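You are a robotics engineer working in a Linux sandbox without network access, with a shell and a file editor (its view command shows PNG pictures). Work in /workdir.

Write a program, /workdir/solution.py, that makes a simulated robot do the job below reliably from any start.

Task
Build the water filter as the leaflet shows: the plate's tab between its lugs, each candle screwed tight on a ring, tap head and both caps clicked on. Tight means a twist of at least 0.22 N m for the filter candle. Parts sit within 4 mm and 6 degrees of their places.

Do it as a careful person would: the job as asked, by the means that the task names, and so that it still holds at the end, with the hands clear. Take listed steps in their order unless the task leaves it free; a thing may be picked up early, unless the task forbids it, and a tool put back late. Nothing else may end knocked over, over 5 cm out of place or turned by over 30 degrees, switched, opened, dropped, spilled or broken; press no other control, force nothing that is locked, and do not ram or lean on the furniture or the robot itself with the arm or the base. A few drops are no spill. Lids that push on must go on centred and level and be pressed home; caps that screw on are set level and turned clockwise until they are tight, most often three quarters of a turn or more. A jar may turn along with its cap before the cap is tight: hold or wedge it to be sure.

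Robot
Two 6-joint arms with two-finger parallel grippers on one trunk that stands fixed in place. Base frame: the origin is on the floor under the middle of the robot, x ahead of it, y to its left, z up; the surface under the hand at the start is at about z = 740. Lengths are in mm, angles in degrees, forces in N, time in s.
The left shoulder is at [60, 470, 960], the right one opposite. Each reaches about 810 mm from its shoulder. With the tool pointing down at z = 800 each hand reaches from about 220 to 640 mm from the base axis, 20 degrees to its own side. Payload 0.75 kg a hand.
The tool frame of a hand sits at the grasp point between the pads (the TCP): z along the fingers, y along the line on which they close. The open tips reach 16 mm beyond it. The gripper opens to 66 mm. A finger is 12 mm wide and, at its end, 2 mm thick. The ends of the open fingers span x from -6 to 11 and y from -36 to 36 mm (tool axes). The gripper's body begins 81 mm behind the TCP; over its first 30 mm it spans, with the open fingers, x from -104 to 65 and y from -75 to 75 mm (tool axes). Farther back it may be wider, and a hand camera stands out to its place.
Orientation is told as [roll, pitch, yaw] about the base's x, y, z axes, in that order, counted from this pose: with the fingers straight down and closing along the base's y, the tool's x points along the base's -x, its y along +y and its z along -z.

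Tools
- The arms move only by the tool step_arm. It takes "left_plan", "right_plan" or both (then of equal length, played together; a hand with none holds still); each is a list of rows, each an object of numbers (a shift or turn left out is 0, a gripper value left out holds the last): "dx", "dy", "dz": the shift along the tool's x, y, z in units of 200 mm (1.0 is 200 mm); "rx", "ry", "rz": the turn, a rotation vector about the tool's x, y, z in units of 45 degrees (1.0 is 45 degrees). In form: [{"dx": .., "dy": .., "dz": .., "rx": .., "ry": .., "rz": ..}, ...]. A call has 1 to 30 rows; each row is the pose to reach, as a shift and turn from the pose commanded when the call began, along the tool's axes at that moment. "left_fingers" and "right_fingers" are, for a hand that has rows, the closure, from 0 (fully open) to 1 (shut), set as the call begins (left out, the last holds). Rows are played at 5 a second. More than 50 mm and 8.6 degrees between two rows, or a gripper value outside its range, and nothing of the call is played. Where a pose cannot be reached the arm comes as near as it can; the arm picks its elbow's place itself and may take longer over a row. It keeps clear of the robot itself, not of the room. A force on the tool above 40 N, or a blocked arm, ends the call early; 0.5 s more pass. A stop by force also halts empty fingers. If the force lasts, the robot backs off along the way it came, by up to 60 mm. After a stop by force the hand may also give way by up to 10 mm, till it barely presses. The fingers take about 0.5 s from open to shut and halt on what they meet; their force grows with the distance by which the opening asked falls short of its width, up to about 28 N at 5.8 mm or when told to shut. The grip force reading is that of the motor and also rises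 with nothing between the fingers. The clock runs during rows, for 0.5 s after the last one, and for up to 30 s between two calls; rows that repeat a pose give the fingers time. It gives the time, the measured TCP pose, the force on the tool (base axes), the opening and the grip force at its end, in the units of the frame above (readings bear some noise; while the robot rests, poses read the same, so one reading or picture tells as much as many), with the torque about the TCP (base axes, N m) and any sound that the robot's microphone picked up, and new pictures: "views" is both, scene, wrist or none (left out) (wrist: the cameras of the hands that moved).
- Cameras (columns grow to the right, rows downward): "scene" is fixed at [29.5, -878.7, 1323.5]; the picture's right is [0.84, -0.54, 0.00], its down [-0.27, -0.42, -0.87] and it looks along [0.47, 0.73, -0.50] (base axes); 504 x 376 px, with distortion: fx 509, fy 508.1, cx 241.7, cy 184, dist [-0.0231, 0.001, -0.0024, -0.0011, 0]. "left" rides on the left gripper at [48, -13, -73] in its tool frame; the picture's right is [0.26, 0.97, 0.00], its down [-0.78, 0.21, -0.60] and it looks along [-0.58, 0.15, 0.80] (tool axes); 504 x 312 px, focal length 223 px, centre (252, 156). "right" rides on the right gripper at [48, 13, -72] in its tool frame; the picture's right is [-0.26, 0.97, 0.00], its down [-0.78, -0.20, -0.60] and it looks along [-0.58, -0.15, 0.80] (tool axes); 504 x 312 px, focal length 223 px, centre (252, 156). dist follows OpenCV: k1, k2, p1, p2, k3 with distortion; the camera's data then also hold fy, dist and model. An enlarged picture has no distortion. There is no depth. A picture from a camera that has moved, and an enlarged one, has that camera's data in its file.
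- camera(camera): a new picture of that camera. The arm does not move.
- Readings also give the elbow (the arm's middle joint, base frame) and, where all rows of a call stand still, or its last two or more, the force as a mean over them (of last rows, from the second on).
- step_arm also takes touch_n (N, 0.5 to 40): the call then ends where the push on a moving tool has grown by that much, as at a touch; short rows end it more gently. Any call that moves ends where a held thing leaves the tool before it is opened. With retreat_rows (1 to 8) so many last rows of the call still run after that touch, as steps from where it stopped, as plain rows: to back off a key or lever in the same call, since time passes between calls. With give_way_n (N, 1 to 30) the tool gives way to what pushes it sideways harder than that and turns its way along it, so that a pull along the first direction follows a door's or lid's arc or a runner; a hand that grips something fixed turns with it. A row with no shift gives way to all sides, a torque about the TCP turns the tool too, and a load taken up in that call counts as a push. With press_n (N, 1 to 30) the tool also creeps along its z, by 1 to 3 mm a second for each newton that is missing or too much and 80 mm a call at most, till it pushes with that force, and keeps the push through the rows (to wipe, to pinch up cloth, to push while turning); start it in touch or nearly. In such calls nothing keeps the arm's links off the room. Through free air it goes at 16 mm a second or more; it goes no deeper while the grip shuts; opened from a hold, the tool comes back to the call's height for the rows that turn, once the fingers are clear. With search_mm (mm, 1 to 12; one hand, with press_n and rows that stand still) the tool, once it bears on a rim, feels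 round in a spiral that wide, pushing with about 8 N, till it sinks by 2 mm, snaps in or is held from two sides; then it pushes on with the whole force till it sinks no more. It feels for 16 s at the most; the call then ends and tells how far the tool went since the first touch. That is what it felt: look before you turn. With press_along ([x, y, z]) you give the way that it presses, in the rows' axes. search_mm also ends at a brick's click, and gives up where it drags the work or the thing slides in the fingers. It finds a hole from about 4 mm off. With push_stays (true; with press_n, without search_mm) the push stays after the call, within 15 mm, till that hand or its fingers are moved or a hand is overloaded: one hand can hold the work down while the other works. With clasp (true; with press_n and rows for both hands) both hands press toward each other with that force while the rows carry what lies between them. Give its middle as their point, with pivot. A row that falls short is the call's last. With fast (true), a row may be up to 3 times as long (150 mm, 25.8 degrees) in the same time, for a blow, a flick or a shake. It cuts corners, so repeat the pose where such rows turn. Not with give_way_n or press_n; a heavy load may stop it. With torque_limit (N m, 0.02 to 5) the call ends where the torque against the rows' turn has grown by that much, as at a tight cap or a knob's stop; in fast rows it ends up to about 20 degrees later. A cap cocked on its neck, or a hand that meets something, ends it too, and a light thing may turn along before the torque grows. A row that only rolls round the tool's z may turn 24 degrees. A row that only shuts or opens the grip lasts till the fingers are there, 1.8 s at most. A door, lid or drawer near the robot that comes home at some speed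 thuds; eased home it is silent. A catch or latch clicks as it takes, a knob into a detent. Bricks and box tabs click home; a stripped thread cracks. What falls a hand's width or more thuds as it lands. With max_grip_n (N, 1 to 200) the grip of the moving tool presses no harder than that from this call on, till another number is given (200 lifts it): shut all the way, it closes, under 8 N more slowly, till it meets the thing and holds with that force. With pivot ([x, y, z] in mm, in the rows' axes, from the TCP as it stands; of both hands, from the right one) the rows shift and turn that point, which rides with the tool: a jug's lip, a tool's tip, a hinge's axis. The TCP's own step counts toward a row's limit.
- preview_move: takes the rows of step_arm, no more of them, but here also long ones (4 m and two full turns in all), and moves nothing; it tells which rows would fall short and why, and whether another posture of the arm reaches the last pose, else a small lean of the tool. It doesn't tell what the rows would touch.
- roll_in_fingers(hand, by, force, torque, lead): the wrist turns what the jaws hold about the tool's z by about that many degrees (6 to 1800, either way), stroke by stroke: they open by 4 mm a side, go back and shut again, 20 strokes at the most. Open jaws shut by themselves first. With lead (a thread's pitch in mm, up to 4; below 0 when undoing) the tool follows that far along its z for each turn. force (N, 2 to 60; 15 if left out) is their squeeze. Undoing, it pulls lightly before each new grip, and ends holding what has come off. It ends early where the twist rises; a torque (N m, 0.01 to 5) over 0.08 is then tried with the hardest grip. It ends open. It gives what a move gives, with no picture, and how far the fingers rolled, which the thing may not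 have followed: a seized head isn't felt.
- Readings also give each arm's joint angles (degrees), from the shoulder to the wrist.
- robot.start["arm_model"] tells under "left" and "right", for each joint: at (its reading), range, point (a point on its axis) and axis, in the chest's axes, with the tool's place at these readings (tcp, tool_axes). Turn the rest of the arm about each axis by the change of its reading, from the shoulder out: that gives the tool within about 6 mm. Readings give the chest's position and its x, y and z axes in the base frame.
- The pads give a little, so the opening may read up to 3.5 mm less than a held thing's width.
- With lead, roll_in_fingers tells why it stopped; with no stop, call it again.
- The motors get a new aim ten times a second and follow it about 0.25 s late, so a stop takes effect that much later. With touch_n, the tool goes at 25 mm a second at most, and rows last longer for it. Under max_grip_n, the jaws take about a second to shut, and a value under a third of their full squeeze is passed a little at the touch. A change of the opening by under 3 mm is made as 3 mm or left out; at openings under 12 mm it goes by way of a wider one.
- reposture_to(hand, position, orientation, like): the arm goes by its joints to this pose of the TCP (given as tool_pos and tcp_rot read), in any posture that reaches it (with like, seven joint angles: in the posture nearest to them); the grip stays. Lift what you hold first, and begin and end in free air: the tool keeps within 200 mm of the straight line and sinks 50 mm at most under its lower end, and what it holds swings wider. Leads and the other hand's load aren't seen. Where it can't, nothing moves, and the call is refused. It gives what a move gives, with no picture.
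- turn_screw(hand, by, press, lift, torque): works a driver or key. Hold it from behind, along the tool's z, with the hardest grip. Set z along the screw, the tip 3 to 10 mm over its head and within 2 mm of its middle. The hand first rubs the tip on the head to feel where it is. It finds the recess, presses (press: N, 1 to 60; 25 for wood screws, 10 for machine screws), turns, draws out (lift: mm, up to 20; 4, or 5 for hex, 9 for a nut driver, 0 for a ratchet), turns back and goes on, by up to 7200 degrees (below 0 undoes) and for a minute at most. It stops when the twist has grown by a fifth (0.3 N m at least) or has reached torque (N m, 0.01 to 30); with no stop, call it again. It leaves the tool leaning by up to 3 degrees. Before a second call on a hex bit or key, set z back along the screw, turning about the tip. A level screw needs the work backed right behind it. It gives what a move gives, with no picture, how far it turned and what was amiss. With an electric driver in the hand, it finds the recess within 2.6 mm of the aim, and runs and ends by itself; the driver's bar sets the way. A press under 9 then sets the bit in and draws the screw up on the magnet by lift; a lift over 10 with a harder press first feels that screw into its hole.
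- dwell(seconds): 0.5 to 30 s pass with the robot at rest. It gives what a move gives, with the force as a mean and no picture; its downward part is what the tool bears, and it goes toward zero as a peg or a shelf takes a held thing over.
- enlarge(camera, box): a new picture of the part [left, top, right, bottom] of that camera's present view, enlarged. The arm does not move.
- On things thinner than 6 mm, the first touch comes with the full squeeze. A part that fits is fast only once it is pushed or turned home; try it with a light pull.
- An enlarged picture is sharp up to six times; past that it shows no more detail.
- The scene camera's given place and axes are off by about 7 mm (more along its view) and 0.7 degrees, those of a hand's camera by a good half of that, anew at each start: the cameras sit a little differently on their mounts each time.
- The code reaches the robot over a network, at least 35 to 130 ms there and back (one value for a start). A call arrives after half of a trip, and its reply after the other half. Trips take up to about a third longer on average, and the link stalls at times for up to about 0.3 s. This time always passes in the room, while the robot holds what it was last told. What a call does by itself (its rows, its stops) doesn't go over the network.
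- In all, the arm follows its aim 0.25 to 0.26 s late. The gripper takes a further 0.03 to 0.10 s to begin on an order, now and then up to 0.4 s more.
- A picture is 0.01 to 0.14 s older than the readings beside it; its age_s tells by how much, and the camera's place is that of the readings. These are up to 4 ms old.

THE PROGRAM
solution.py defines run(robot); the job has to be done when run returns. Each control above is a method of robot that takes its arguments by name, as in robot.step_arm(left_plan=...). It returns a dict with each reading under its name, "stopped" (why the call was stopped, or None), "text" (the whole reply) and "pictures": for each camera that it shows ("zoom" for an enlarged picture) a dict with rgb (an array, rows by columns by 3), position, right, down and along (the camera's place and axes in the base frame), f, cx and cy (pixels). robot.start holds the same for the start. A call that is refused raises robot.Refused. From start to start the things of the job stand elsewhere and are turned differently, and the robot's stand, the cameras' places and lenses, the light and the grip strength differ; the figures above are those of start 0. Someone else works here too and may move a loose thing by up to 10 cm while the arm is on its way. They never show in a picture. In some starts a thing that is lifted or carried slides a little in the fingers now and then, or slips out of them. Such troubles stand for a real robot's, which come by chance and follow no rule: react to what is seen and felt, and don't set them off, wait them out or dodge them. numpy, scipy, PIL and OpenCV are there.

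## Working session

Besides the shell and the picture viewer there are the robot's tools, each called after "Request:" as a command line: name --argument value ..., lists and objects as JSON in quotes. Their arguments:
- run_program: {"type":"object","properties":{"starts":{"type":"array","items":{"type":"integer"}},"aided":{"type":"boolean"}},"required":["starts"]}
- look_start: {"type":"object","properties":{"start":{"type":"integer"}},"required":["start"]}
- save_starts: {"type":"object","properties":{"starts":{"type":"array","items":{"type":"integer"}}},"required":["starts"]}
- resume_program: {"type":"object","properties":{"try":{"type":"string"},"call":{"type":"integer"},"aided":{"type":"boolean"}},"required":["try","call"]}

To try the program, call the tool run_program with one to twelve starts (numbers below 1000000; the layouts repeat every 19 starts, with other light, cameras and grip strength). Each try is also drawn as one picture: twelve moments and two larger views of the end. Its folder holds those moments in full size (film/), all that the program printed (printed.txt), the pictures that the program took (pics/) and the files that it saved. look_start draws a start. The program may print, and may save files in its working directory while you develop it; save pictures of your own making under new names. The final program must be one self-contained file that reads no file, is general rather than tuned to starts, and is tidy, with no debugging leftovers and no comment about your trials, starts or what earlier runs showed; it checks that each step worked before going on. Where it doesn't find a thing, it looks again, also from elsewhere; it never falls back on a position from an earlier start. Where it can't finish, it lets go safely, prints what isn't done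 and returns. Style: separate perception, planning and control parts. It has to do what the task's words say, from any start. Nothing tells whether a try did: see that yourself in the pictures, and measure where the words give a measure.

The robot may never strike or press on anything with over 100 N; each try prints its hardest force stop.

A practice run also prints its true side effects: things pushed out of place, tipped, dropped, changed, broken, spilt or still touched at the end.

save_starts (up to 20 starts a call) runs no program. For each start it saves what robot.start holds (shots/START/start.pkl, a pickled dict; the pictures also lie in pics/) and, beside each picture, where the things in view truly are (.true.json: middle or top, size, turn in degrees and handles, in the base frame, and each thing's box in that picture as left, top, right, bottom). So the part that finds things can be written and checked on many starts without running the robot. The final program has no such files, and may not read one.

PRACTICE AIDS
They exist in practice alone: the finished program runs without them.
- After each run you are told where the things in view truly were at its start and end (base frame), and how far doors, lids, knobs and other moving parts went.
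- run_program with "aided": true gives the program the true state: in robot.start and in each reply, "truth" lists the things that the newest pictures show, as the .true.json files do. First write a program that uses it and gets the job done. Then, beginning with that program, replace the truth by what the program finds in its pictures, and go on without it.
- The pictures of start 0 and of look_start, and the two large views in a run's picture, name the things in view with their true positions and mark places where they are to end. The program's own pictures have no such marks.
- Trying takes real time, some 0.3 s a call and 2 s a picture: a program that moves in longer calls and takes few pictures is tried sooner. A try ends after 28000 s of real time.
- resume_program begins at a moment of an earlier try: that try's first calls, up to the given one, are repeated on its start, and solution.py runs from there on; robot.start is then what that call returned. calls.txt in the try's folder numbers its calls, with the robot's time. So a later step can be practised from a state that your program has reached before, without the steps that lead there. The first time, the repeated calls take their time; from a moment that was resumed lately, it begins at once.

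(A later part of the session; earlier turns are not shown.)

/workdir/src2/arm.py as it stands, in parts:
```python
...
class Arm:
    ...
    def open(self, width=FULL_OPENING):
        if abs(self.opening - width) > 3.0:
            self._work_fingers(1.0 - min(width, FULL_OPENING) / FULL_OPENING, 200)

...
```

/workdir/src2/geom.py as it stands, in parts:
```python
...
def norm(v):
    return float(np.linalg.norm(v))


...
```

Request:
run_program --starts '[100,101,102,103,104,105,106,107,108,109,110,111]'

```text
start 100: the program ran to its end; ended at 1901 s after 1116 calls; force stops 0; side effects: none; picture: runs/066_start100/film.png
truly, at the start (base frame, mm): filter tank middle [521.0, -23.0, 848.0], turned -90.0 degrees; candle plate middle [560.0, 182.0, 780.0], turned -90.0 degrees; sealing ring middle [435.0, -139.0, 762.0], turned -90.0 degrees; sealing ring middle [436.0, -209.0, 762.0], turned -90.0 degrees; sealing ring middle [436.0, -279.0, 762.0], turned -90.0 degrees; filter barrel middle [571.0, -238.0, 819.0], turned -90.0 degrees; filter lid middle [445.0, 384.0, 766.0], turned 12.0 degrees; strainer cup middle [612.0, 336.0, 773.0], turned 158.0 degrees; filter candle middle [611.0, -393.0, 803.0], turned -90.0 degrees; filter candle middle [516.0, -393.0, 803.0], turned -90.0 degrees; filter candle middle [421.0, -394.0, 803.0], turned -90.0 degrees; dust cap middle [374.0, 161.0, 760.0], turned -90.0 degrees; tap head middle [379.0, 71.0, 766.0], turned -90.0 degrees; vent cap middle [365.0, -174.0, 761.0], turned -90.0 degrees; black work board middle [490.0, -24.0, 754.0], turned -90.0 degrees
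truly, at the end (base frame, mm): filter tank middle [412.0, -592.0, 836.0], turned 158.0 degrees; candle plate middle [400.0, -621.0, 944.0], turned 158.0 degrees; filter barrel middle [396.0, -627.0, 1000.0], turned 134.0 degrees; filter lid middle [396.0, -627.0, 1074.0], turned -125.0 degrees; strainer cup middle [395.0, -627.0, 1082.0], turned 57.0 degrees; filter candle middle [368.0, -593.0, 989.0], turned -60.0 degrees; filter candle middle [380.0, -672.0, 989.0], turned 150.0 degrees; filter candle middle [442.0, -623.0, 989.0], turned -134.0 degrees; dust cap middle [395.0, -627.0, 1101.0], turned 180.0 degrees; tap head middle [445.0, -509.0, 868.0], turned 114.0 degrees
The filter is built.

start 101: the program ran to its end; ended at 1933 s after 1179 calls; force stops 0; side effects: none; picture: runs/066_start101/film.png
truly, at the start (base frame, mm): filter tank middle [511.0, 59.0, 848.0], turned 87.0 degrees; candle plate middle [531.0, 260.0, 780.0], turned -93.0 degrees; sealing ring middle [390.0, -54.0, 762.0], turned -93.0 degrees; sealing ring middle [387.0, -124.0, 762.0], turned -93.0 degrees; sealing ring middle [384.0, -194.0, 762.0], turned -93.0 degrees; filter barrel middle [520.0, -160.0, 819.0], turned -93.0 degrees; filter lid middle [386.0, 392.0, 766.0], turned -93.0 degrees; strainer cup middle [528.0, 423.0, 773.0], turned -175.0 degrees; filter candle middle [553.0, -317.0, 803.0], turned -93.0 degrees; filter candle middle [465.0, -303.0, 776.0], turned -45.0 degrees; filter candle middle [363.0, -308.0, 803.0], turned -93.0 degrees; dust cap middle [344.0, 249.0, 760.0], turned -93.0 degrees; tap head middle [345.0, 158.0, 766.0], turned -93.0 degrees; vent cap middle [348.0, -73.0, 761.0], turned -92.0 degrees;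 black work board middle [450.0, 58.0, 754.0], turned -93.0 degrees
truly, at the end (base frame, mm): filter tank middle [443.0, -514.0, 836.0], turned 30.0 degrees; candle plate middle [428.0, -489.0, 944.0], turned 30.0 degrees; filter barrel middle [422.0, -483.0, 1000.0], turned -149.0 degrees; filter lid middle [422.0, -482.0, 1074.0], turned 163.0 degrees; strainer cup middle [422.0, -482.0, 1082.0], turned 62.0 degrees; filter candle middle [401.0, -442.0, 989.0], turned -159.0 degrees; filter candle middle [401.0, -521.0, 989.0], turned -11.0 degrees; filter candle middle [470.0, -481.0, 989.0], turned -130.0 degrees; dust cap middle [422.0, -482.0, 1101.0], turned -169.0 degrees
The filter is built.

start 102: the program ran to its end; ended at 1910 s after 1155 calls; force stops 0; side effects: none; picture: runs/066_start102/film.png
truly, at the start (base frame, mm): filter tank middle [587.0, 35.0, 848.0], turned -88.0 degrees; candle plate middle [618.0, 241.0, 780.0], turned -88.0 degrees; sealing ring middle [505.0, -84.0, 762.0], turned -88.0 degrees; sealing ring middle [508.0, -154.0, 762.0], turned -88.0 degrees; sealing ring middle [511.0, -224.0, 762.0], turned -88.0 degrees; filter barrel middle [644.0, -178.0, 819.0], turned -88.0 degrees; filter lid middle [462.0, 360.0, 766.0], turned -88.0 degrees; strainer cup middle [681.0, 495.0, 765.0], turned -177.0 degrees; filter candle middle [692.0, -305.0, 776.0], turned 57.0 degrees; filter candle middle [595.0, -335.0, 803.0], turned -88.0 degrees; filter candle middle [500.0, -339.0, 803.0], turned -88.0 degrees; dust cap middle [458.0, 204.0, 760.0], turned 118.0 degrees; tap head middle [442.0, 124.0, 766.0], turned -88.0 degrees; vent cap middle [457.0, -122.0, 761.0], turned 86.0 degrees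; black work board middle [555.0, 33.0, 754.0], turned -88.0 degrees
truly, at the end (base frame, mm): filter tank middle [464.0, -536.0, 837.0], turned 18.0 degrees; candle plate middle [456.0, -508.0, 944.0], turned 18.0 degrees; filter barrel middle [452.0, -499.0, 1000.0], turned -146.0 degrees; filter lid middle [450.0, -498.0, 1074.0], turned -146.0 degrees; strainer cup middle [450.0, -498.0, 1082.0], turned 168.0 degrees; filter candle middle [423.0, -533.0, 989.0], turned 117.0 degrees; filter candle middle [498.0, -508.0, 989.0], turned -124.0 degrees; filter candle middle [439.0, -455.0, 989.0], turned 163.0 degrees; dust cap middle [450.0, -498.0, 1101.0], turned 46.0 degrees; vent cap middle [453.0, -499.0, 971.0], turned 32.0 degrees
While placing the tank: the tank is not where it was.
The filter is built.

start 103: the program ran to its end; ended at 2056 s after 1208 calls; force stops 0; side effects: none; picture: runs/066_start103/film.png
truly, at the start (base frame, mm): filter tank middle [475.0, -18.0, 848.0], turned -90.0 degrees; candle plate middle [514.0, 187.0, 780.0], turned -90.0 degrees; sealing ring middle [388.0, -133.0, 762.0], turned -90.0 degrees; sealing ring middle [389.0, -203.0, 762.0], turned -90.0 degrees; sealing ring middle [389.0, -273.0, 762.0], turned -90.0 degrees; filter barrel middle [548.0, -230.0, 819.0], turned 28.0 degrees; filter lid middle [340.0, 409.0, 764.0], turned -171.0 degrees; strainer cup middle [567.0, 344.0, 773.0], turned -36.0 degrees; filter candle middle [576.0, -383.0, 776.0], turned 111.0 degrees; filter candle middle [469.0, -388.0, 803.0], turned -90.0 degrees; filter candle middle [374.0, -388.0, 803.0], turned -90.0 degrees; dust cap middle [331.0, 154.0, 760.0], turned -54.0 degrees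; tap head middle [333.0, 77.0, 766.0], turned -90.0 degrees; vent cap middle [318.0, -168.0, 761.0], turned -90.0 degrees; black work board middle [443.0, -18.0, 754.0], turned -90.0 degrees
truly, at the end (base frame, mm): filter tank middle [433.0, -583.0, 836.0], turned 137.0 degrees; candle plate middle [415.0, -605.0, 944.0], turned 137.0 degrees; filter barrel middle [408.0, -611.0, 1000.0], turned -95.0 degrees; filter lid middle [407.0, -610.0, 1074.0], turned -42.0 degrees; strainer cup middle [407.0, -611.0, 1082.0], turned -167.0 degrees; filter candle middle [377.0, -645.0, 989.0], turned -140.0 degrees; filter candle middle [395.0, -567.0, 989.0], turned -123.0 degrees; filter candle middle [453.0, -621.0, 989.0], turned -126.0 degrees; dust cap middle [407.0, -611.0, 1101.0], turned -153.0 degrees; tap head middle [493.0, -518.0, 868.0], turned 95.0 degrees
The filter is built.

start 104: the program ran to its end; ended at 2015 s after 1153 calls; force stops 0; side effects: none; picture: runs/066_start104/film.png
truly, at the start (base frame, mm): filter tank middle [482.0, 33.0, 848.0], turned -87.0 degrees; candle plate middle [511.0, 240.0, 780.0], turned -87.0 degrees; sealing ring middle [401.0, -86.0, 762.0], turned -87.0 degrees; sealing ring middle [405.0, -156.0, 762.0], turned -87.0 degrees; sealing ring middle [408.0, -226.0, 762.0], turned -87.0 degrees; filter barrel middle [600.0, -166.0, 819.0], turned 170.0 degrees; filter lid middle [354.0, 357.0, 766.0], turned -87.0 degrees; strainer cup middle [506.0, 441.0, 773.0], turned -44.0 degrees; filter candle middle [571.0, -348.0, 776.0], turned 90.0 degrees; filter candle middle [494.0, -337.0, 803.0], turned -87.0 degrees; filter candle middle [399.0, -342.0, 803.0], turned -87.0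 degrees; dust cap middle [326.0, 210.0, 760.0], turned -87.0 degrees; tap head middle [336.0, 120.0, 766.0], turned -87.0 degrees; vent cap middle [333.0, -125.0, 761.0], turned -87.0 degrees; black work board middle [450.0, 31.0, 754.0], turned -87.0 degrees
truly, at the end (base frame, mm): filter tank middle [405.0, -555.0, 836.0], turned -163.0 degrees; candle plate middle [413.0, -585.0, 944.0], turned -163.0 degrees; filter barrel middle [416.0, -592.0, 1000.0], turned -115.0 degrees; filter lid middle [416.0, -591.0, 1074.0], turned 156.0 degrees; strainer cup middle [417.0, -591.0, 1082.0], turned -157.0 degrees; filter candle middle [371.0, -583.0, 989.0], turned -50.0 degrees; filter candle middle [429.0, -637.0, 989.0], turned -124.0 degrees; filter candle middle [448.0, -560.0, 989.0], turned -123.0 degrees; dust cap middle [417.0, -591.0, 1101.0], turned -173.0 degrees; tap head middle [378.0, -469.0, 869.0], turned 155.0 degrees; vent cap middle [416.0, -593.0, 971.0], turned -160.0 degrees
While fitting the strainer: the strainer is not where it was.
The filter is built.

start 105: the program ran to its end; ended at 2121 s after 1310 calls; force stops 1, the hardest at 40 N; side effects: none; picture: runs/066_start105/film.png
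truly, at the start (base frame, mm): filter tank middle [594.0, 90.0, 848.0], turned -90.0 degrees; candle plate middle [633.0, 295.0, 780.0], turned -90.0 degrees; sealing ring middle [508.0, -25.0, 762.0], turned -90.0 degrees; sealing ring middle [508.0, -95.0, 762.0], turned -90.0 degrees; sealing ring middle [509.0, -165.0, 762.0], turned -90.0 degrees; filter barrel middle [656.0, -135.0, 819.0], turned 158.0 degrees; filter lid middle [465.0, 507.0, 766.0], turned 163.0 degrees; strainer cup middle [685.0, 507.0, 773.0], turned 39.0 degrees; filter candle middle [684.0, -280.0, 803.0], turned -90.0 degrees; filter candle middle [596.0, -296.0, 776.0], turned 76.0 degrees; filter candle middle [494.0, -280.0, 803.0], turned -90.0 degrees; dust cap middle [447.0, 274.0, 760.0], turned -90.0 degrees; tap head middle [452.0, 184.0, 766.0], turned -90.0 degrees; vent cap middle [438.0, -61.0, 761.0], turned -90.0 degrees
truly, at the end (base frame, mm): filter tank middle [420.0, -481.0, 836.0], turned -171.0 degrees; candle plate middle [425.0, -509.0, 944.0], turned -171.0 degrees; filter barrel middle [425.0, -518.0, 1000.0], turned -13.0 degrees; filter lid middle [424.0, -518.0, 1074.0], turned 51.0 degrees; strainer cup middle [425.0, -518.0, 1082.0], turned 180.0 degrees; filter candle middle [462.0, -489.0, 989.0], turned 150.0 degrees; filter candle middle [384.0, -501.0, 989.0], turned 101.0 degrees; filter candle middle [434.0, -563.0, 989.0], turned 166.0 degrees; dust cap middle [425.0, -518.0, 1101.0], turned -142.0 degrees; tap head middle [406.0, -392.0, 869.0], turned 159.0 degrees; vent cap middle [427.0, -518.0, 971.0], turned -156.0 degrees
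While calibrating the right arm: the tank has not kept still in the pictures.
While placing the tank: the tank is stuck.
While placing the tank: the tank has moved.
While fitting the strainer: the strainer is not between the fingers.
The filter is built.

start 106: the program ran to its end; ended at 2017 s after 1206 calls; force stops 0; side effects: none; picture: runs/066_start106/film.png
truly, at the start (base frame, mm): filter tank middle [487.0, 12.0, 848.0], turned -88.0 degrees; candle plate middle [521.0, 218.0, 780.0], turned -88.0 degrees; sealing ring middle [404.0, -106.0, 762.0], turned -88.0 degrees; sealing ring middle [406.0, -176.0, 762.0], turned -88.0 degrees; sealing ring middle [408.0, -246.0, 762.0], turned -88.0 degrees; filter barrel middle [568.0, -195.0, 819.0], turned -110.0 degrees; filter lid middle [366.0, 338.0, 766.0], turned -88.0 degrees; strainer cup middle [532.0, 415.0, 773.0], turned -57.0 degrees; filter candle middle [586.0, -356.0, 803.0], turned -88.0 degrees; filter candle middle [497.0, -345.0, 776.0], turned 0.0 degrees; filter candle middle [396.0, -361.0, 803.0], turned -88.0 degrees; dust cap middle [336.0, 193.0, 760.0], turned -88.0 degrees; tap head middle [343.0, 103.0, 766.0], turned -88.0 degrees; vent cap middle [335.0, -143.0, 761.0], turned -88.0 degrees; black work board middle [456.0, 11.0, 754.0], turned -88.0 degrees
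truly, at the end (base frame, mm): filter tank middle [410.0, -564.0, 836.0], turned -170.0 degrees; candle plate middle [416.0, -593.0, 944.0], turned -170.0 degrees; filter barrel middle [417.0, -602.0, 1000.0], turned 111.0 degrees; filter lid middle [417.0, -603.0, 1074.0], turned 75.0 degrees; strainer cup middle [418.0, -604.0, 1082.0], turned 153.0 degrees; filter candle middle [375.0, -586.0, 989.0], turned -71.0 degrees; filter candle middle [426.0, -647.0, 989.0], turned -21.0 degrees; filter candle middle [453.0, -573.0, 989.0], turned -133.0 degrees; dust cap middle [418.0, -604.0, 1101.0], turned 169.0 degrees; tap head middle [394.0, -476.0, 868.0], turned 147.0 degrees; vent cap middle [418.0, -602.0, 971.0], turned -153.0 degrees
While placing the tank: the right arm stopped: stopped in row 8 (right hand): the held thing left the tool; the commanded pose is now the measured one.
While placing the tank: the tank is not where it was.
While fitting the strainer: the left arm stopped: stopped in row 8 (left hand): the held thing left the tool; the commanded pose is now the measured one.
The filter is built.

start 107: the program ran to its end; ended at 2043 s after 1198 calls; force stops 0; side effects: none; picture: runs/066_start107/film.png
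truly, at the start (base frame, mm): filter tank middle [536.0, -10.0, 848.0], turned -88.0 degrees; candle plate middle [570.0, 196.0, 780.0], turned -88.0 degrees; sealing ring middle [453.0, -127.0, 762.0], turned -88.0 degrees; sealing ring middle [455.0, -197.0, 762.0], turned -88.0 degrees; sealing ring middle [456.0, -267.0, 762.0], turned -88.0 degrees; filter barrel middle [574.0, -249.0, 819.0], turned 1.0 degrees; filter lid middle [401.0, 404.0, 766.0], turned 177.0 degrees; strainer cup middle [631.0, 361.0, 773.0], turned -143.0 degrees; filter candle middle [635.0, -377.0, 803.0], turned -88.0 degrees; filter candle middle [537.0, -397.0, 776.0], turned 149.0 degrees; filter candle middle [459.0, -382.0, 776.0], turned 85.0 degrees; dust cap middle [384.0, 171.0, 760.0], turned -88.0 degrees; tap head middle [392.0, 81.0, 766.0], turned -88.0 degrees; vent cap middle [397.0, -146.0, 761.0], turned 18.0 degrees; black work board middle [504.0, -10.0, 754.0], turned -88.0 degrees
truly, at the end (base frame, mm): filter tank middle [378.0, -600.0, 836.0], turned -158.0 degrees; candle plate middle [389.0, -628.0, 944.0], turned -159.0 degrees; filter barrel middle [391.0, -637.0, 1000.0], turned -110.0 degrees; filter lid middle [391.0, -636.0, 1074.0], turned 104.0 degrees; strainer cup middle [391.0, -635.0, 1082.0], turned 77.0 degrees; filter candle middle [421.0, -601.0, 989.0], turned -166.0 degrees; filter candle middle [409.0, -679.0, 989.0], turned 10.0 degrees; filter candle middle [347.0, -629.0, 989.0], turned 55.0 degrees; dust cap middle [391.0, -635.0, 1101.0], turned 166.0 degrees; tap head middle [345.0, -517.0, 868.0], turned 161.0 degrees; vent cap middle [392.0, -636.0, 971.0], turned -49.0 degrees
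The filter is built.

start 108: the program ran to its end; ended at 1870 s after 1124 calls; force stops 0; side effects: none; picture: runs/066_start108/film.png
truly, at the start (base frame, mm): filter tank middle [468.0, -68.0, 848.0], turned -91.0 degrees; candle plate middle [511.0, 136.0, 780.0], turned -91.0 degrees; sealing ring middle [379.0, -182.0, 762.0], turned -91.0 degrees; sealing ring middle [378.0, -252.0, 762.0], turned -91.0 degrees; sealing ring middle [377.0, -322.0, 762.0], turned -91.0 degrees; filter barrel middle [531.0, -261.0, 819.0], turned -87.0 degrees; filter lid middle [362.0, 264.0, 766.0], turned -91.0 degrees; strainer cup middle [499.0, 323.0, 773.0], turned -55.0 degrees; filter candle middle [550.0, -440.0, 803.0], turned -91.0 degrees; filter candle middle [455.0, -438.0, 803.0], turned -91.0 degrees; filter candle middle [360.0, -437.0, 803.0], turned -91.0 degrees; dust cap middle [325.0, 119.0, 760.0], turned -91.0 degrees; tap head middle [328.0, 29.0, 766.0], turned -91.0 degrees; vent cap middle [289.0, -221.0, 761.0], turned 57.0 degrees; black work board middle [436.0, -68.0, 754.0], turned -91.0 degrees
truly, at the end (base frame, mm): filter tank middle [365.0, -645.0, 836.0], turned -172.0 degrees; candle plate middle [368.0, -673.0, 944.0], turned -172.0 degrees; filter barrel middle [370.0, -683.0, 1000.0], turned -60.0 degrees; filter lid middle [369.0, -682.0, 1074.0], turned -155.0 degrees; strainer cup middle [368.0, -681.0, 1082.0], turned 173.0 degrees; filter candle middle [327.0, -665.0, 989.0], turned -156.0 degrees; filter candle middle [376.0, -728.0, 989.0], turned -178.0 degrees; filter candle middle [406.0, -654.0, 989.0], turned -122.0 degrees; dust cap middle [368.0, -681.0, 1101.0], turned 176.0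 degrees; tap head middle [353.0, -556.0, 868.0], turned 132.0 degrees; vent cap middle [369.0, -682.0, 971.0], turned -24.0 degrees
While fitting the strainer: the right arm stopped: stopped in row 7 (right hand): the held thing left the tool; the commanded pose is now the measured one.
The filter is built.

start 109: the program ran to its end; ended at 1984 s after 1139 calls; force stops 0; side effects: none; picture: runs/066_start109/film.png
truly, at the start (base frame, mm): filter tank middle [464.0, -23.0, 848.0], turned -89.0 degrees; candle plate middle [501.0, 183.0, 780.0], turned -89.0 degrees; sealing ring middle [378.0, -139.0, 762.0], turned -89.0 degrees; sealing ring middle [379.0, -209.0, 762.0], turned -89.0 degrees; sealing ring middle [380.0, -279.0, 762.0], turned -89.0 degrees; filter barrel middle [508.0, -257.0, 819.0], turned 0.0 degrees; filter lid middle [369.0, 414.0, 764.0], turned -70.0 degrees; strainer cup middle [585.0, 420.0, 767.0], turned -110.0 degrees; filter candle middle [556.0, -392.0, 803.0], turned -89.0 degrees; filter candle middle [461.0, -393.0, 803.0], turned -89.0 degrees; filter candle middle [366.0, -394.0, 803.0], turned -89.0 degrees; dust cap middle [316.0, 178.0, 760.0], turned 0.0 degrees; tap head middle [321.0, 71.0, 766.0], turned -89.0 degrees; vent cap middle [324.0, -186.0, 761.0], turned 75.0 degrees; black work board middle [432.0, -23.0, 754.0], turned -89.0 degrees
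truly, at the end (base frame, mm): filter tank middle [391.0, -599.0, 836.0], turned -165.0 degrees; candle plate middle [398.0, -626.0, 944.0], turned -164.0 degrees; filter barrel middle [401.0, -634.0, 1000.0], turned -3.0 degrees; filter lid middle [401.0, -632.0, 1074.0], turned 67.0 degrees; strainer cup middle [402.0, -632.0, 1082.0], turned 48.0 degrees; filter candle middle [413.0, -679.0, 989.0], turned -171.0 degrees; filter candle middle [356.0, -623.0, 989.0], turned -139.0 degrees; filter candle middle [433.0, -602.0, 989.0], turned -127.0 degrees; dust cap middle [402.0, -632.0, 1101.0], turned -109.0 degrees; tap head middle [368.0, -512.0, 869.0], turned 154.0 degrees; vent cap middle [401.0, -635.0, 971.0], turned -2.0 degrees
While placing the tank: the tank is not where it was.
While fitting the strainer: the right arm stopped: stopped in row 8 (right hand): the held thing left the tool; the commanded pose is now the measured one.
The filter is built.

start 110: the program ran to its end; ended at 1939 s after 1179 calls; force stops 0; side effects: none; picture: runs/066_start110/film.png
truly, at the start (base frame, mm): filter tank middle [522.0, 98.0, 848.0], turned -87.0 degrees; candle plate middle [552.0, 305.0, 780.0], turned -87.0 degrees; sealing ring middle [441.0, -21.0, 762.0], turned -87.0 degrees; sealing ring middle [444.0, -91.0, 762.0], turned -87.0 degrees; sealing ring middle [447.0, -160.0, 762.0], turned -87.0 degrees; filter barrel middle [632.0, -133.0, 819.0], turned -91.0 degrees; filter lid middle [396.0, 423.0, 766.0], turned -87.0 degrees; strainer cup middle [600.0, 490.0, 773.0], turned 101.0 degrees; filter candle middle [627.0, -267.0, 803.0], turned -87.0 degrees; filter candle middle [532.0, -272.0, 803.0],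 turned -87.0 degrees; filter candle middle [438.0, -276.0, 803.0], turned -87.0 degrees; dust cap middle [384.0, 282.0, 760.0], turned 26.0 degrees; tap head middle [376.0, 187.0, 766.0], turned -87.0 degrees; vent cap middle [373.0, -59.0, 761.0], turned -87.0 degrees; black work board middle [491.0, 97.0, 754.0], turned -87.0 degrees
truly, at the end (base frame, mm): filter tank middle [406.0, -481.0, 836.0], turned -149.0 degrees; candle plate middle [422.0, -507.0, 944.0], turned -149.0 degrees; filter barrel middle [426.0, -514.0, 1000.0], turned 156.0 degrees; filter lid middle [425.0, -514.0, 1074.0], turned 172.0 degrees; strainer cup middle [425.0, -515.0, 1082.0], turned -14.0 degrees; filter candle middle [380.0, -516.0, 989.0], turned -48.0 degrees; filter candle middle [449.0, -474.0, 989.0], turned -125.0 degrees; dust cap middle [425.0, -515.0, 1101.0], turned -61.0 degrees; tap head middle [359.0, -405.0, 869.0], turned 148.0 degrees
While fitting the tap head: the tap head is not where it was.
The filter is built.

start 111: the program ran to its end; ended at 1928 s after 1138 calls; force stops 0; side effects: none; picture: runs/066_start111/film.png
truly, at the start (base frame, mm): filter tank middle [537.0, 83.0, 848.0], turned -92.0 degrees; candle plate middle [584.0, 286.0, 780.0], turned -92.0 degrees; sealing ring middle [447.0, -29.0, 762.0], turned -92.0 degrees; sealing ring middle [445.0, -99.0, 762.0], turned -92.0 degrees; sealing ring middle [442.0, -169.0, 762.0], turned -92.0 degrees; filter barrel middle [578.0, -134.0, 819.0], turned -92.0 degrees; filter lid middle [437.0, 416.0, 766.0], turned -92.0 degrees; strainer cup middle [632.0, 492.0, 773.0], turned -171.0 degrees; filter candle middle [613.0, -290.0, 803.0], turned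 -92.0 degrees; filter candle middle [504.0, -265.0, 776.0], turned 40.0 degrees; filter candle middle [423.0, -284.0, 803.0], turned -92.0 degrees; dust cap middle [382.0, 271.0, 760.0], turned -101.0 degrees; tap head middle [399.0, 183.0, 766.0], turned -92.0 degrees; vent cap middle [388.0, -45.0, 761.0], turned 133.0 degrees; black work board middle [506.0, 84.0, 754.0], turned -92.0 degrees
truly, at the end (base frame, mm): filter tank middle [411.0, -494.0, 836.0], turned -162.0 degrees; candle plate middle [420.0, -522.0, 944.0], turned -162.0 degrees; filter barrel middle [422.0, -530.0, 1000.0], turned 114.0 degrees; filter lid middle [421.0, -530.0, 1074.0], turned 147.0 degrees; strainer cup middle [421.0, -530.0, 1082.0], turned 55.0 degrees; filter candle middle [437.0, -574.0, 989.0], turned 157.0 degrees; filter candle middle [378.0, -521.0, 989.0], turned -52.0 degrees; filter candle middle [454.0, -496.0, 989.0], turned -127.0 degrees; dust cap middle [421.0, -530.0, 1101.0], turned 151.0 degrees; tap head middle [382.0, -409.0, 869.0], turned 106.0 degrees
The filter is built.
```

```bash
cd /workdir; ls runs/066_start100 | head -20; cat offs.py | head -40; grep -h "^While" runs/05[4-9]_*/printed.txt runs/06[0-6]_*/printed.txt | sed 's/stopped in row [0-9]*//' | cut -c1-110 | sort | uniq -c | sort -rn | head -50
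```

```text
calls.txt
film
film.png
pics
printed.txt
solution.py
"""offs.py RUN... : believed offsets from the carrier (from the log) and summed from the tank axis"""
import sys,glob,re,numpy as np
sys.path[:0]=['/workdir/src2','/workdir']
from job import *
import harness
for r in sys.argv[1:]:
  for d in sorted(glob.glob(f'runs/{r}_start*')):
    ck=glob.glob(d+'/ck17_*.pkl')
    if not ck: continue
    last={}
    for l in open(d+'/log.txt'):
        m=re.search(r"SEATED', '([a-z ]+)', True, \w+, '\[(\S+) (\S+) (\S+) lean (\S+) yaw (\S+)\]",l)
        if m: last[m[1]]=[float(x) for x in m.groups()[1:]]
    print(d[-7:],' '.join('%s(%.1f %.1f)'%(k[:4],*last[k][:2]) for k in ('plate','barrel','lid','strainer') if k in last))
      8 While fitting the vent cap: no arm can take the vent cap where it is.
      7 While fitting the ring: the ring is not to be found.
      7 While fitting the candle: the candle is not where it was.
      5 While placing the tank: the right arm stopped:  (right hand): the held thing left the tool; the commanded pose
      5 While placing the tank: the candle is not where it was.
      4 While placing the tank: the tank is not where it was.
      4 While fitting the tap head: the tap head is not where it was.
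      2 While fitting the strainer: the strainer is not where it was.
      2 While fitting the strainer: the right arm stopped:  (right hand): the held thing left the tool; the commanded 
      2 While fitting the strainer: the left arm stopped:  (left hand): the held thing left the tool; the commanded po
      2 While fitting the plate: the plate does not go into its place.
      2 While fitting the dust cap: the dust cap is not where it was.
      2 While fitting the candle: the right arm stopped:  (right hand): the held thing left the tool; the commanded po
      1 While placing the tank: the tank is stuck.
      1 While placing the tank: the tank has moved.
      1 While fitting the vent cap: the vent cap is not between the fingers.
      1 While fitting the vent cap: resumed1.
      1 While fitting the vent cap: no arm could take the vent cap where it was.
      1 While fitting the strainer: the strainer is not between the fingers.
      1 While fitting the strainer: the strainer is askew between the fingers.
      1 While fitting the ring: the ring does not sit right.
      1 While fitting the ring: the ring does not show in its place.
      1 While fitting the ring: the ring cannot be brought to its place as it is held.
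      1 While fitting the ring: resumed1.
      1 While fitting the plate: the right arm stopped:  (right hand): the held thing left the tool; the commanded pos
      1 While fitting the candle: the candle is not to be found.
      1 While fitting the barrel: the barrel is not where it was.
      1 While calibrating the right arm: the tank has not kept still in the pictures.
```

View /workdir/runs/066_start105/film.png

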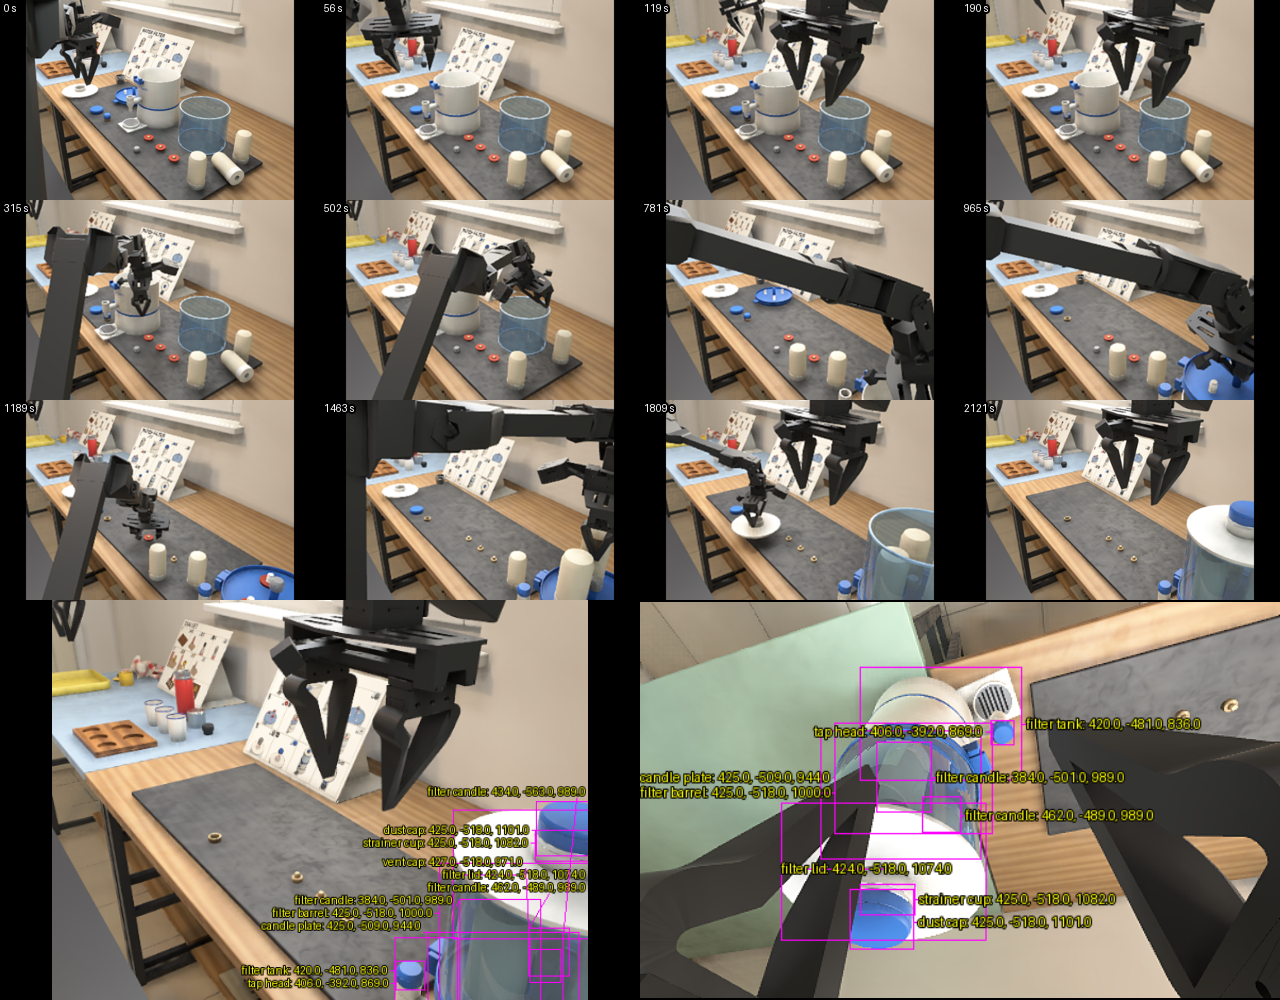

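```bash
cd /workdir; cat > chk.py <<'E'
"""chk.py FILE: rows 'start | tank x y yaw | plate x y yaw | barrel x y | lid x y | strainer x y | cap x y | candles x y ...' -> offsets from the tank's axis"""
import sys,numpy as np
for l in open(sys.argv[1]):
    s,*f=[np.array(x.split(),float) for x in l.split('|')]
    u=lambda a:np.array([np.cos(np.radians(a-90)),np.sin(np.radians(a-90))])
    ax=f[0][:2]-37.9*u(f[0][2]); pl=f[1][:2]-8.85*u(f[1][2])
    studs=[ax+46*u(f[0][2]+a) for a in (60,180,300)]
    c=[min(np.linalg.norm(p-q) for q in studs) for p in f[6].reshape(-1,2)]
    print(int(s[0]),'plate %.1f (%.0f deg)'%(np.linalg.norm(pl-ax),f[1][2]-f[0][2]),'barrel/lid/strainer/cap',*['%.1f'%np.linalg.norm(p-ax) for p in f[2:6]],'candles',*['%.1f'%x for x in c])
E
cat > /tmp/066.txt <<'E'
100|412 -592 158|400 -621 158|396 -627|396 -627|395 -627|395 -627|368 -593 380 -672 442 -623
101|443 -514 30|428 -489 30|422 -483|422 -482|422 -482|422 -482|401 -442 401 -521 470 -481
102|464 -536 18|456 -508 18|452 -499|450 -498|450 -498|450 -498|423 -533 498 -508 439 -455
103|433 -583 137|415 -605 137|408 -611|407 -610|407 -611|407 -611|377 -645 395 -567 453 -621
104|405 -555 -163|413 -585 -163|416 -592|416 -591|417 -591|417 -591|371 -583 429 -637 448 -560
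105|420 -481 -171|425 -509 -171|425 -518|424 -518|425 -518|425 -518|462 -489 384 -501 434 -563
106|410 -564 -170|416 -593 -170|417 -602|417 -603|418 -604|418 -604|375 -586 426 -647 453 -573
107|378 -600 -158|389 -628 -159|391 -637|391 -636|391 -635|391 -635|421 -601 409 -679 347 -629
108|365 -645 -172|368 -673 -172|370 -683|369 -682|368 -681|368 -681|327 -665 376 -728 406 -654
109|391 -599 -165|398 -626 -164|401 -634|401 -632|402 -632|402 -632|413 -679 356 -623 433 -602
110|406 -481 -149|422 -507 -149|426 -514|425 -514|425 -515|425 -515|380 -516 449 -474
111|411 -494 -162|420 -522 -162|422 -530|421 -530|421 -530|421 -530|437 -574 378 -521 454 -496
E
python3 chk.py /tmp/066.txt; for s in 100 101 102 103 104 105 106 107 108 109 110 111; do echo -n "$s: "; grep -c snap runs/066_start$s/calls.txt; done; head -c 1200 runs/066_start106/calls.txt
```

```text
100 plate 2.3 (0 deg) barrel/lid/strainer/cap 1.8 1.8 2.8 2.8 candles 2.6 2.3 2.6
101 plate 0.5 (0 deg) barrel/lid/strainer/cap 2.7 2.2 2.2 2.2 candles 0.7 0.1 0.2
102 plate 1.0 (0 deg) barrel/lid/strainer/cap 1.0 3.0 3.0 3.0 candles 1.9 1.7 1.5
103 plate 2.0 (0 deg) barrel/lid/strainer/cap 0.9 0.7 0.3 0.3 candles 1.4 1.3 1.0
104 plate 2.3 (0 deg) barrel/lid/strainer/cap 0.8 0.3 1.0 1.0 candles 2.1 1.8 2.5
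105 plate 0.8 (0 deg) barrel/lid/strainer/cap 1.0 2.0 1.0 1.0 candles 0.6 1.4 1.2
106 plate 1.0 (0 deg) barrel/lid/strainer/cap 0.8 1.7 3.0 3.0 candles 1.7 1.5 1.7
107 plate 1.1 (-1 deg) barrel/lid/strainer/cap 2.2 1.5 1.2 1.2 candles 2.2 1.3 0.4
108 plate 1.3 (0 deg) barrel/lid/strainer/cap 0.5 1.4 2.7 2.7 candles 0.7 0.7 0.6
109 plate 1.2 (1 deg) barrel/lid/strainer/cap 1.6 3.6 3.8 3.8 candles 1.1 0.8 1.1
110 plate 1.5 (0 deg) barrel/lid/strainer/cap 0.7 0.7 1.6 1.6 candles 1.8 1.4
111 plate 0.4 (0 deg) barrel/lid/strainer/cap 0.7 1.7 1.7 1.7 candles 0.2 0.6 0.5
100: 0
101: 0
102: 0
103: 0
104: 0
105: 0
106: 0
107: 0
108: 0
109: 0
110: 0
111: 0
1 1.4 s step_arm
2 2.8 s step_arm
3 3.5 s reposture_to
4 6.7 s step_arm
5 7.5 s reposture_to
6 9.9 s step_arm
7 9.9 s camera
8 12.4 s step_arm
9 12.4 s enlarge
10 15.7 s step_arm
11 15.8 s enlarge
12 19.9 s step_arm
13 20.0 s enlarge
14 26.8 s step_arm
15 27.9 s step_arm
16 28.0 s enlarge
17 34.7 s step_arm
18 35.6 s step_arm
19 35.7 s enlarge
20 42.4 s step_arm
21 43.4 s step_arm
22 43.4 s enlarge
23 47.5 s step_arm
24 47.5 s enlarge
25 49.0 s step_arm
26 50.4 s step_arm
27 53.3 s step_arm
28 56.3 s step_arm
29 56.4 s enlarge
30 60.7 s step_arm
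31 60.8 s enlarge
32 67.5 s step_arm
33 68.7 s step_arm
34 68.8 s enlarge
35 75.7 s step_arm
36 76.7 s step_arm
37 76.7 s enlarge
38 83.4 s step_arm
39 84.4 s step_arm
40 84.5 s enlarge
41 88.5 s step_arm
42 88.5 s enlarge
43 90.6 s step_arm
44 90.6 s camera
45 92.2 s step_arm
46 92.3 s camera
47 94.8 s step_arm
48 94.9 s camera
49 97.3 s step_arm
50 97.3 s camera
51 99.7 s step_arm
52 99.8 s camera
53 103.0 s step_arm
54 103.0 s camera
55 105.2 s step_arm
56 105.2 s camera
57 108.2 s step_arm
58 108.3 s camera
59 110.7 s step_arm
60 110.7 s camera
61 113.3 s step_arm
62 116.1 s step_arm
63 116.2 s camera
64 118.5 s step_arm
65 118.6 s came
```

```bash
cd /workdir; for s in 105 106 108 109; do echo == $s; grep -n -i "stopped\|left the tool\|thud" runs/066_start$s/calls.txt | cut -c1-260 | head; done; for d in runs/05[4-9]_* runs/06[0-5]_*; do grep -l "left the tool\|not between" $d/printed.txt 2>/dev/null; done
```

```text
== 105
== 106
== 108
== 109
runs/054_start57/printed.txt
runs/057_start60/printed.txt
runs/057_start65/printed.txt
runs/057_start67/printed.txt
runs/061_start78/printed.txt
runs/063_start90/printed.txt
runs/063_start91/printed.txt
runs/063_start95/printed.txt
```

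```bash
cd /workdir; cat src2/room.py | sed -n 1,175p; for d in runs/061_* runs/063_*; do echo $d $(grep OFFS $d/log.txt | tail -1 | sed 's/cand([^)]*)//g'); done
```

```text
from parts import *
from arm import *

# =============================================================================
# Planning: what is in the way
# =============================================================================

# Balls (x, y, z, radius) that cover a finger, y counted from its pad, and the rest of the hand, in the tool frame.
FINGER_BALLS = np.array([(x, y, z, r) for xs, y, z, r in [
    ((1, 6.5), 1, 14.2, 2.3), ((0, 7), 2.3, 8, 3.2), ((-3, 3, 9), 3.5, 1, 4), ((-5, 2, 9), 6, -8, 6),
    ((-7, 1, 9), 9, -19, 8), ((-8, 9), 12, -32, 11), ((-10, 4, 17), 14, -48, 13), ((-8, 12), 14, -68, 14)] for x in xs])
HAND_BALLS = np.array([(x, y, -98, 19) for x in (-15, 15) for y in (-60, -30, 0, 30, 60)] + [
    (0, 0, -125, 38), (0, 0, -160, 36), (0, 0, -200, 38), (48, -12, -78, 18), (48, 12, -78, 18), (35, 0, -95, 18),
    (-80, 0, -120, 32), (-50, 0, -135, 24)], float)
FOREARM_RADIUS = 38.0
CRUISE = 900.0  # hand and load travel above this height, which clears the loose parts even if they have been moved

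# Furniture: the robot's own stand in the base frame, the leaflet and the wall behind the board in the board's frame.
ROBOT_STAND = Shape(boxes=[("", (-200, -600, 0), (205, 600, 825))])
LEAFLET_STAND, LEAFLET_POSE = Shape(boxes=[("", (0, -60, 0), (150, 600, 330))]), pose([185.0, 0.0, -12.0], rot_y(22.0))
WALL = Shape(boxes=[("", (310, -1000, -12), (500, 1000, 800))])


# How far a part may be from the pose expected of it: shifts (mm) and turns (degrees) along the base axes.
STANDING = vec(30.0, 30.0, 0.6, 0.2, 0.2, 10.0)
SEATED = vec(30.0, 30.0, 1.0, 0.4, 0.4, 10.0)
LOOSE = vec(30.0, 30.0, 6.0, 6.0, 6.0, 10.0)


class Part:
    """A part as far as it is known. It is lost till it has been found, and has a seat once it is fitted."""

    def __init__(self, kind, T, shape=None):
        self.kind, self.shape = kind, shape or SHAPES[kind]
        self.seat, self.lost = None, True
        self.expect(T, LOOSE)

    def expect(self, T, spread):
        """Begins a new stay: earlier sightings no longer tell where the part is."""
        self.stay = Stay(self.shape, T, spread)

    def renew(self, T=None):
        """Begins a new stay that rests as the last one did, after the part may have slid."""
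        T = self.pose if T is None else T
        self.expect(slid(self.stay.expected, T), self.stay.spread)
        self.stay.pose = T

    def rests_like(self, T, spread):
        """Takes the height and the lean that are expected in this stay from pose T."""
        self.stay.expected, self.stay.spread = slid(T, self.pose), spread

    @property
    def pose(self):
        return self.stay.pose

    @property
    def centre(self):
        return apply(self.pose, self.shape.centre)

    @property
    def lean(self):
        return angle_between(axis_of(self.pose), UP)


class Room:
    """What is known to stand on the table."""

    reserved = ()  # shapes and poses that nothing may be set down on

    def __init__(self):
        self.board, self.holders = None, []
        self.parts = [Part(kind, pose(UP * BOARD_TOP)) for kind in INVENTORY]

    def of_kind(self, kind):
        return [part for part in self.parts if part.kind == kind]

    def the(self, kind):
        return self.of_kind(kind)[0]

    def stack(self):
        return [part for part in self.parts if part.kind == "tank" or part.seat is not None]

    def datum(self):
        """The part of the filter that shows best from above."""
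        return [part for part in self.stack() if part.kind in ("tank", "plate", "lid")][-1]

    def open_seat(self):
        """The seat that is to be filled next."""
        return next(seat for seat in LEAFLET if all(part.seat is not seat for part in self.parts))

    def deck(self, points):
        """The height of the filter's top under each point; beyond its rim, the rim's."""
        datum = self.datum()
        beyond = np.linalg.norm((points - place_of(datum.pose))[..., :2], axis=-1) > 83.0
        return datum.pose[2, 3] + DECKS[datum.kind] + 8.5 * beyond

    def support(self, point):
        """The height of what a thing would come to rest on if it dropped from a point."""
        datum = self.datum()
        over_filter = datum.kind in DECKS and norm((point - place_of(datum.pose))[:2]) < 83.0
        return float(self.deck(point) if over_filter else self.ground(point))

    def move_stack(self, before, after, without=()):
        """Moves the filter's parts along with one of them, which has slid from one pose to another."""
        for part in self.stack():
            if part not in without:
                part.renew(slid(before, after) @ inverse(before) @ part.pose)

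    def fog(self):
        """The height up to which the parts that are lost may stand anywhere."""
        return max([(part.pose[2, 3] if part.seat else BOARD_TOP) + part.shape.hull[:, 2].max()
                    for part in self.parts if part.lost], default=TABLE_TOP)

    def seat_pose(self, seat):
        return self.the(seat.carrier).pose @ pose(seat.place)

    def on_board(self, points):
        """The points in the board's frame."""
        return apply(inverse(self.board), points)

    def ground(self, points, margin=0.0):
        """The height of the board or the table under each point."""
        if self.board is None:
            return np.full(np.shape(points)[:-1], BOARD_TOP)
        over = (np.abs(self.on_board(points)[..., :2]) < BOARD_HALF + np.asarray(margin)[..., None]).all(-1)
        return np.where(over, BOARD_TOP, TABLE_TOP)

    def ground_lines(self):
        """The ends of the straight edges that the board and the tables show."""
        corners = [vec(x, y, 0.0) * [*BOARD_HALF, 1.0] for x, y in ((-1, -1), (1, -1), (1, 1), (-1, 1))]
        lines = [(a + UP * z, b + UP * z) for a, b in zip(corners, corners[1:] + corners[:1])
                 for z in (0.0, TABLE_TOP - BOARD_TOP)]
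        corner = vec(TABLE_FRONT, TABLE_SEAM, TABLE_TOP - BOARD_TOP)
        return apply(self.board, lines + [(corner, corner + [0.0, 1300.0, 0.0]), (corner, corner + [500.0, 0.0, 0.0])])

    def things(self, without=()):
        return ([(part.shape, part.pose) for part in self.parts if part not in without and not part.lost]
                + [(shape, pose([*stay.pose[:2, 3], BOARD_TOP])) for shape, stay in self.holders])

    def strays(self):
        """The lost parts at the places where they were last known to be."""
        return [(part.shape, part.pose) for part in self.parts if part.lost and part.centre[:2].any()]

    @property
    def leaflet(self):
        return LEAFLET_STAND, self.board @ LEAFLET_POSE

    def obstacles(self, without=()):
        behind = [] if self.board is None else [self.leaflet, (WALL, self.board)]
        tall_strays = [(shape, T) for shape, T in self.strays() if shape.size > 50.0]
        return self.things(without) + tall_strays + [(ROBOT_STAND, pose())] + behind


def outline_of(shape, T, spacing=12.0):
    """Points round the ground that a shape covers."""
    corners = cv2.convexHull(apply(T, shape.hull)[:, :2].astype(np.float32))[:, 0]
    corners = np.vstack([corners, corners[0]])
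    lengths = np.r_[0.0, np.cumsum(np.linalg.norm(np.diff(corners, axis=0), axis=1))]
    steps = np.linspace(0.0, lengths[-1], int(lengths[-1] / spacing) + 8, endpoint=False)
    return np.c_[np.interp(steps, lengths, corners[:, 0]), np.interp(steps, lengths, corners[:, 1])]


def gap_to(obstacles, points, radii, enough=40.0):
    """The smallest gap between some balls and the obstacles, if it is less than enough."""
    for shape, T in obstacles:
        local = apply(inverse(T), points)
        near = np.linalg.norm(local - shape.centre, axis=1) - radii < shape.size + enough
        if near.any():
            enough = min(enough, float((shape.distance(local[near]) - radii[near]).min()))
    return enough


def arm_balls(arm, q, opening):
    """Centres and radii of the balls that cover the fingers, the hand and the forearm, in that order."""
    elbow, wrist, tool = arm.linkage.chain(q)
runs/061_start71 OFFS plat(0.2 -0.2 y1) barr(-0.2 0.2) lid(0.8 -0.0) stra(0.8 -0.0) | believed plate (-0.0 -0.2 y0.5)
runs/061_start72 OFFS plat(0.4 1.1 y-0) barr(-0.1 0.3) lid(-0.1 0.3) stra(0.3 1.2) | believed plate (0.8 0.7 y-1.2)
runs/061_start73 OFFS plat(-0.2 -0.4 y-0) barr(0.7 0.5) lid(-0.4 -0.3) stra(-0.5 -1.3) | believed plate (-0.1 -0.8 y-0.4)
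runs/061_start74 OFFS plat(-0.7 0.3 y-1) barr(-0.7 -0.8) lid(-0.4 0.1) stra(0.6 -0.2) | believed plate (-0.4 0.3 y-0.5)
runs/061_start75 OFFS plat(-0.1 0.4 y-0) barr(0.4 -1.4) lid(0.4 -1.4) stra(-0.0 -2.4) | believed plate (-0.2 0.6 y-0.1)
runs/061_start76 OFFS plat(0.6 1.0 y-1) | believed plate (0.4 -0.3 y-0.1)
runs/061_start77 OFFS plat(0.4 -0.5 y-0) barr(0.2 0.2) lid(2.4 0.8) stra(2.4 0.8) | believed plate (0.2 -0.8 y-0.6)
runs/061_start78 OFFS plat(-0.5 -1.7 y1) barr(-0.1 -0.3) lid(-0.1 -0.3) stra(0.3 -1.2) | believed plate (0.3 -1.4 y-0.5)
runs/061_start79 OFFS plat(0.4 -1.4 y0) barr(-0.2 -0.8) lid(-0.2 -0.8) stra(-1.1 -0.4) | believed plate (0.9 -1.4 y-0.2)
runs/061_start80 OFFS plat(-2.1 -2.3 y-0) barr(-1.7 -0.7) lid(-1.0 -0.0) stra(0.4 -0.1) | believed plate (-1.2 -0.1 y-0.5)
runs/061_start81 OFFS plat(0.8 -0.4 y-1) barr(-0.3 0.7) lid(0.7 0.5) stra(0.8 1.5) | believed plate (0.5 -0.3 y-1.0)
runs/061_start82 OFFS plat(-1.4 1.0 y-0) barr(-1.0 -0.6) lid(-2.8 -2.0) stra(-2.8 -2.0) | believed plate (0.0 1.7 y0.2)
runs/063_start83 OFFS plat(-0.5 0.2 y0) barr(-0.1 -1.0) lid(-1.0 -1.4) stra(-0.6 -0.1) | believed plate (0.2 0.6 y0.0)
runs/063_start84 OFFS plat(-3.0 0.9 y0) barr(-2.3 1.1) lid(-1.1 1.8) stra(-1.4 0.9) | believed plate (-2.4 0.3 y-0.6)
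runs/063_start85 OFFS plat(0.3 -0.3 y1) | believed plate (-0.3 -0.3 y0.2)
runs/063_start86 OFFS plat(0.4 -1.1 y0) barr(-1.5 0.1) lid(-1.9 1.0) stra(-3.3 1.5) | believed plate (0.8 -1.5 y-1.6)
runs/063_start87 OFFS plat(-3.2 -0.7 y0) barr(-1.7 -0.8) lid(-1.4 0.2) stra(-1.4 0.2) | believed plate (-1.0 -0.1 y-0.3)
runs/063_start88 OFFS plat(-0.1 -0.3 y-1) barr(-0.2 0.9) lid(0.1 1.8) stra(-0.9 2.1) | believed plate (0.1 -0.1 y-1.1)
runs/063_start89 OFFS plat(-0.2 0.1 y0) barr(0.7 1.2) lid(0.8 2.2) stra(0.8 2.2) | believed plate (1.0 -0.2 y-0.6)
runs/063_start90 OFFS plat(-1.0 -1.0 y0) barr(-0.1 0.0) lid(0.9 0.0) stra(0.9 0.0) | believed plate (-0.2 -1.3 y0.2)
runs/063_start91 OFFS plat(-0.9 -1.4 y-0) barr(-0.6 -1.1) lid(-0.2 -0.1) stra(-1.1 0.3) | believed plate (-0.2 -0.7 y-0.1)
runs/063_start92 OFFS plat(-2.2 -1.4 y0) barr(-1.5 0.0) lid(-1.5 0.0) stra(-1.0 -1.3) | believed plate (-1.0 -0.6 y-1.1)
runs/063_start95 OFFS plat(-1.7 -0.9 y-0) barr(-1.5 -1.2) lid(-0.4 -3.1) stra(-0.4 -3.1) | believed plate (-1.8 0.9 y0.2)
runs/063_start97 OFFS plat(-1.0 -1.0 y1) barr(-0.7 -0.3) lid(-0.0 1.0) stra(0.9 1.2) | believed plate (-1.1 -1.1 y-0.4)
```

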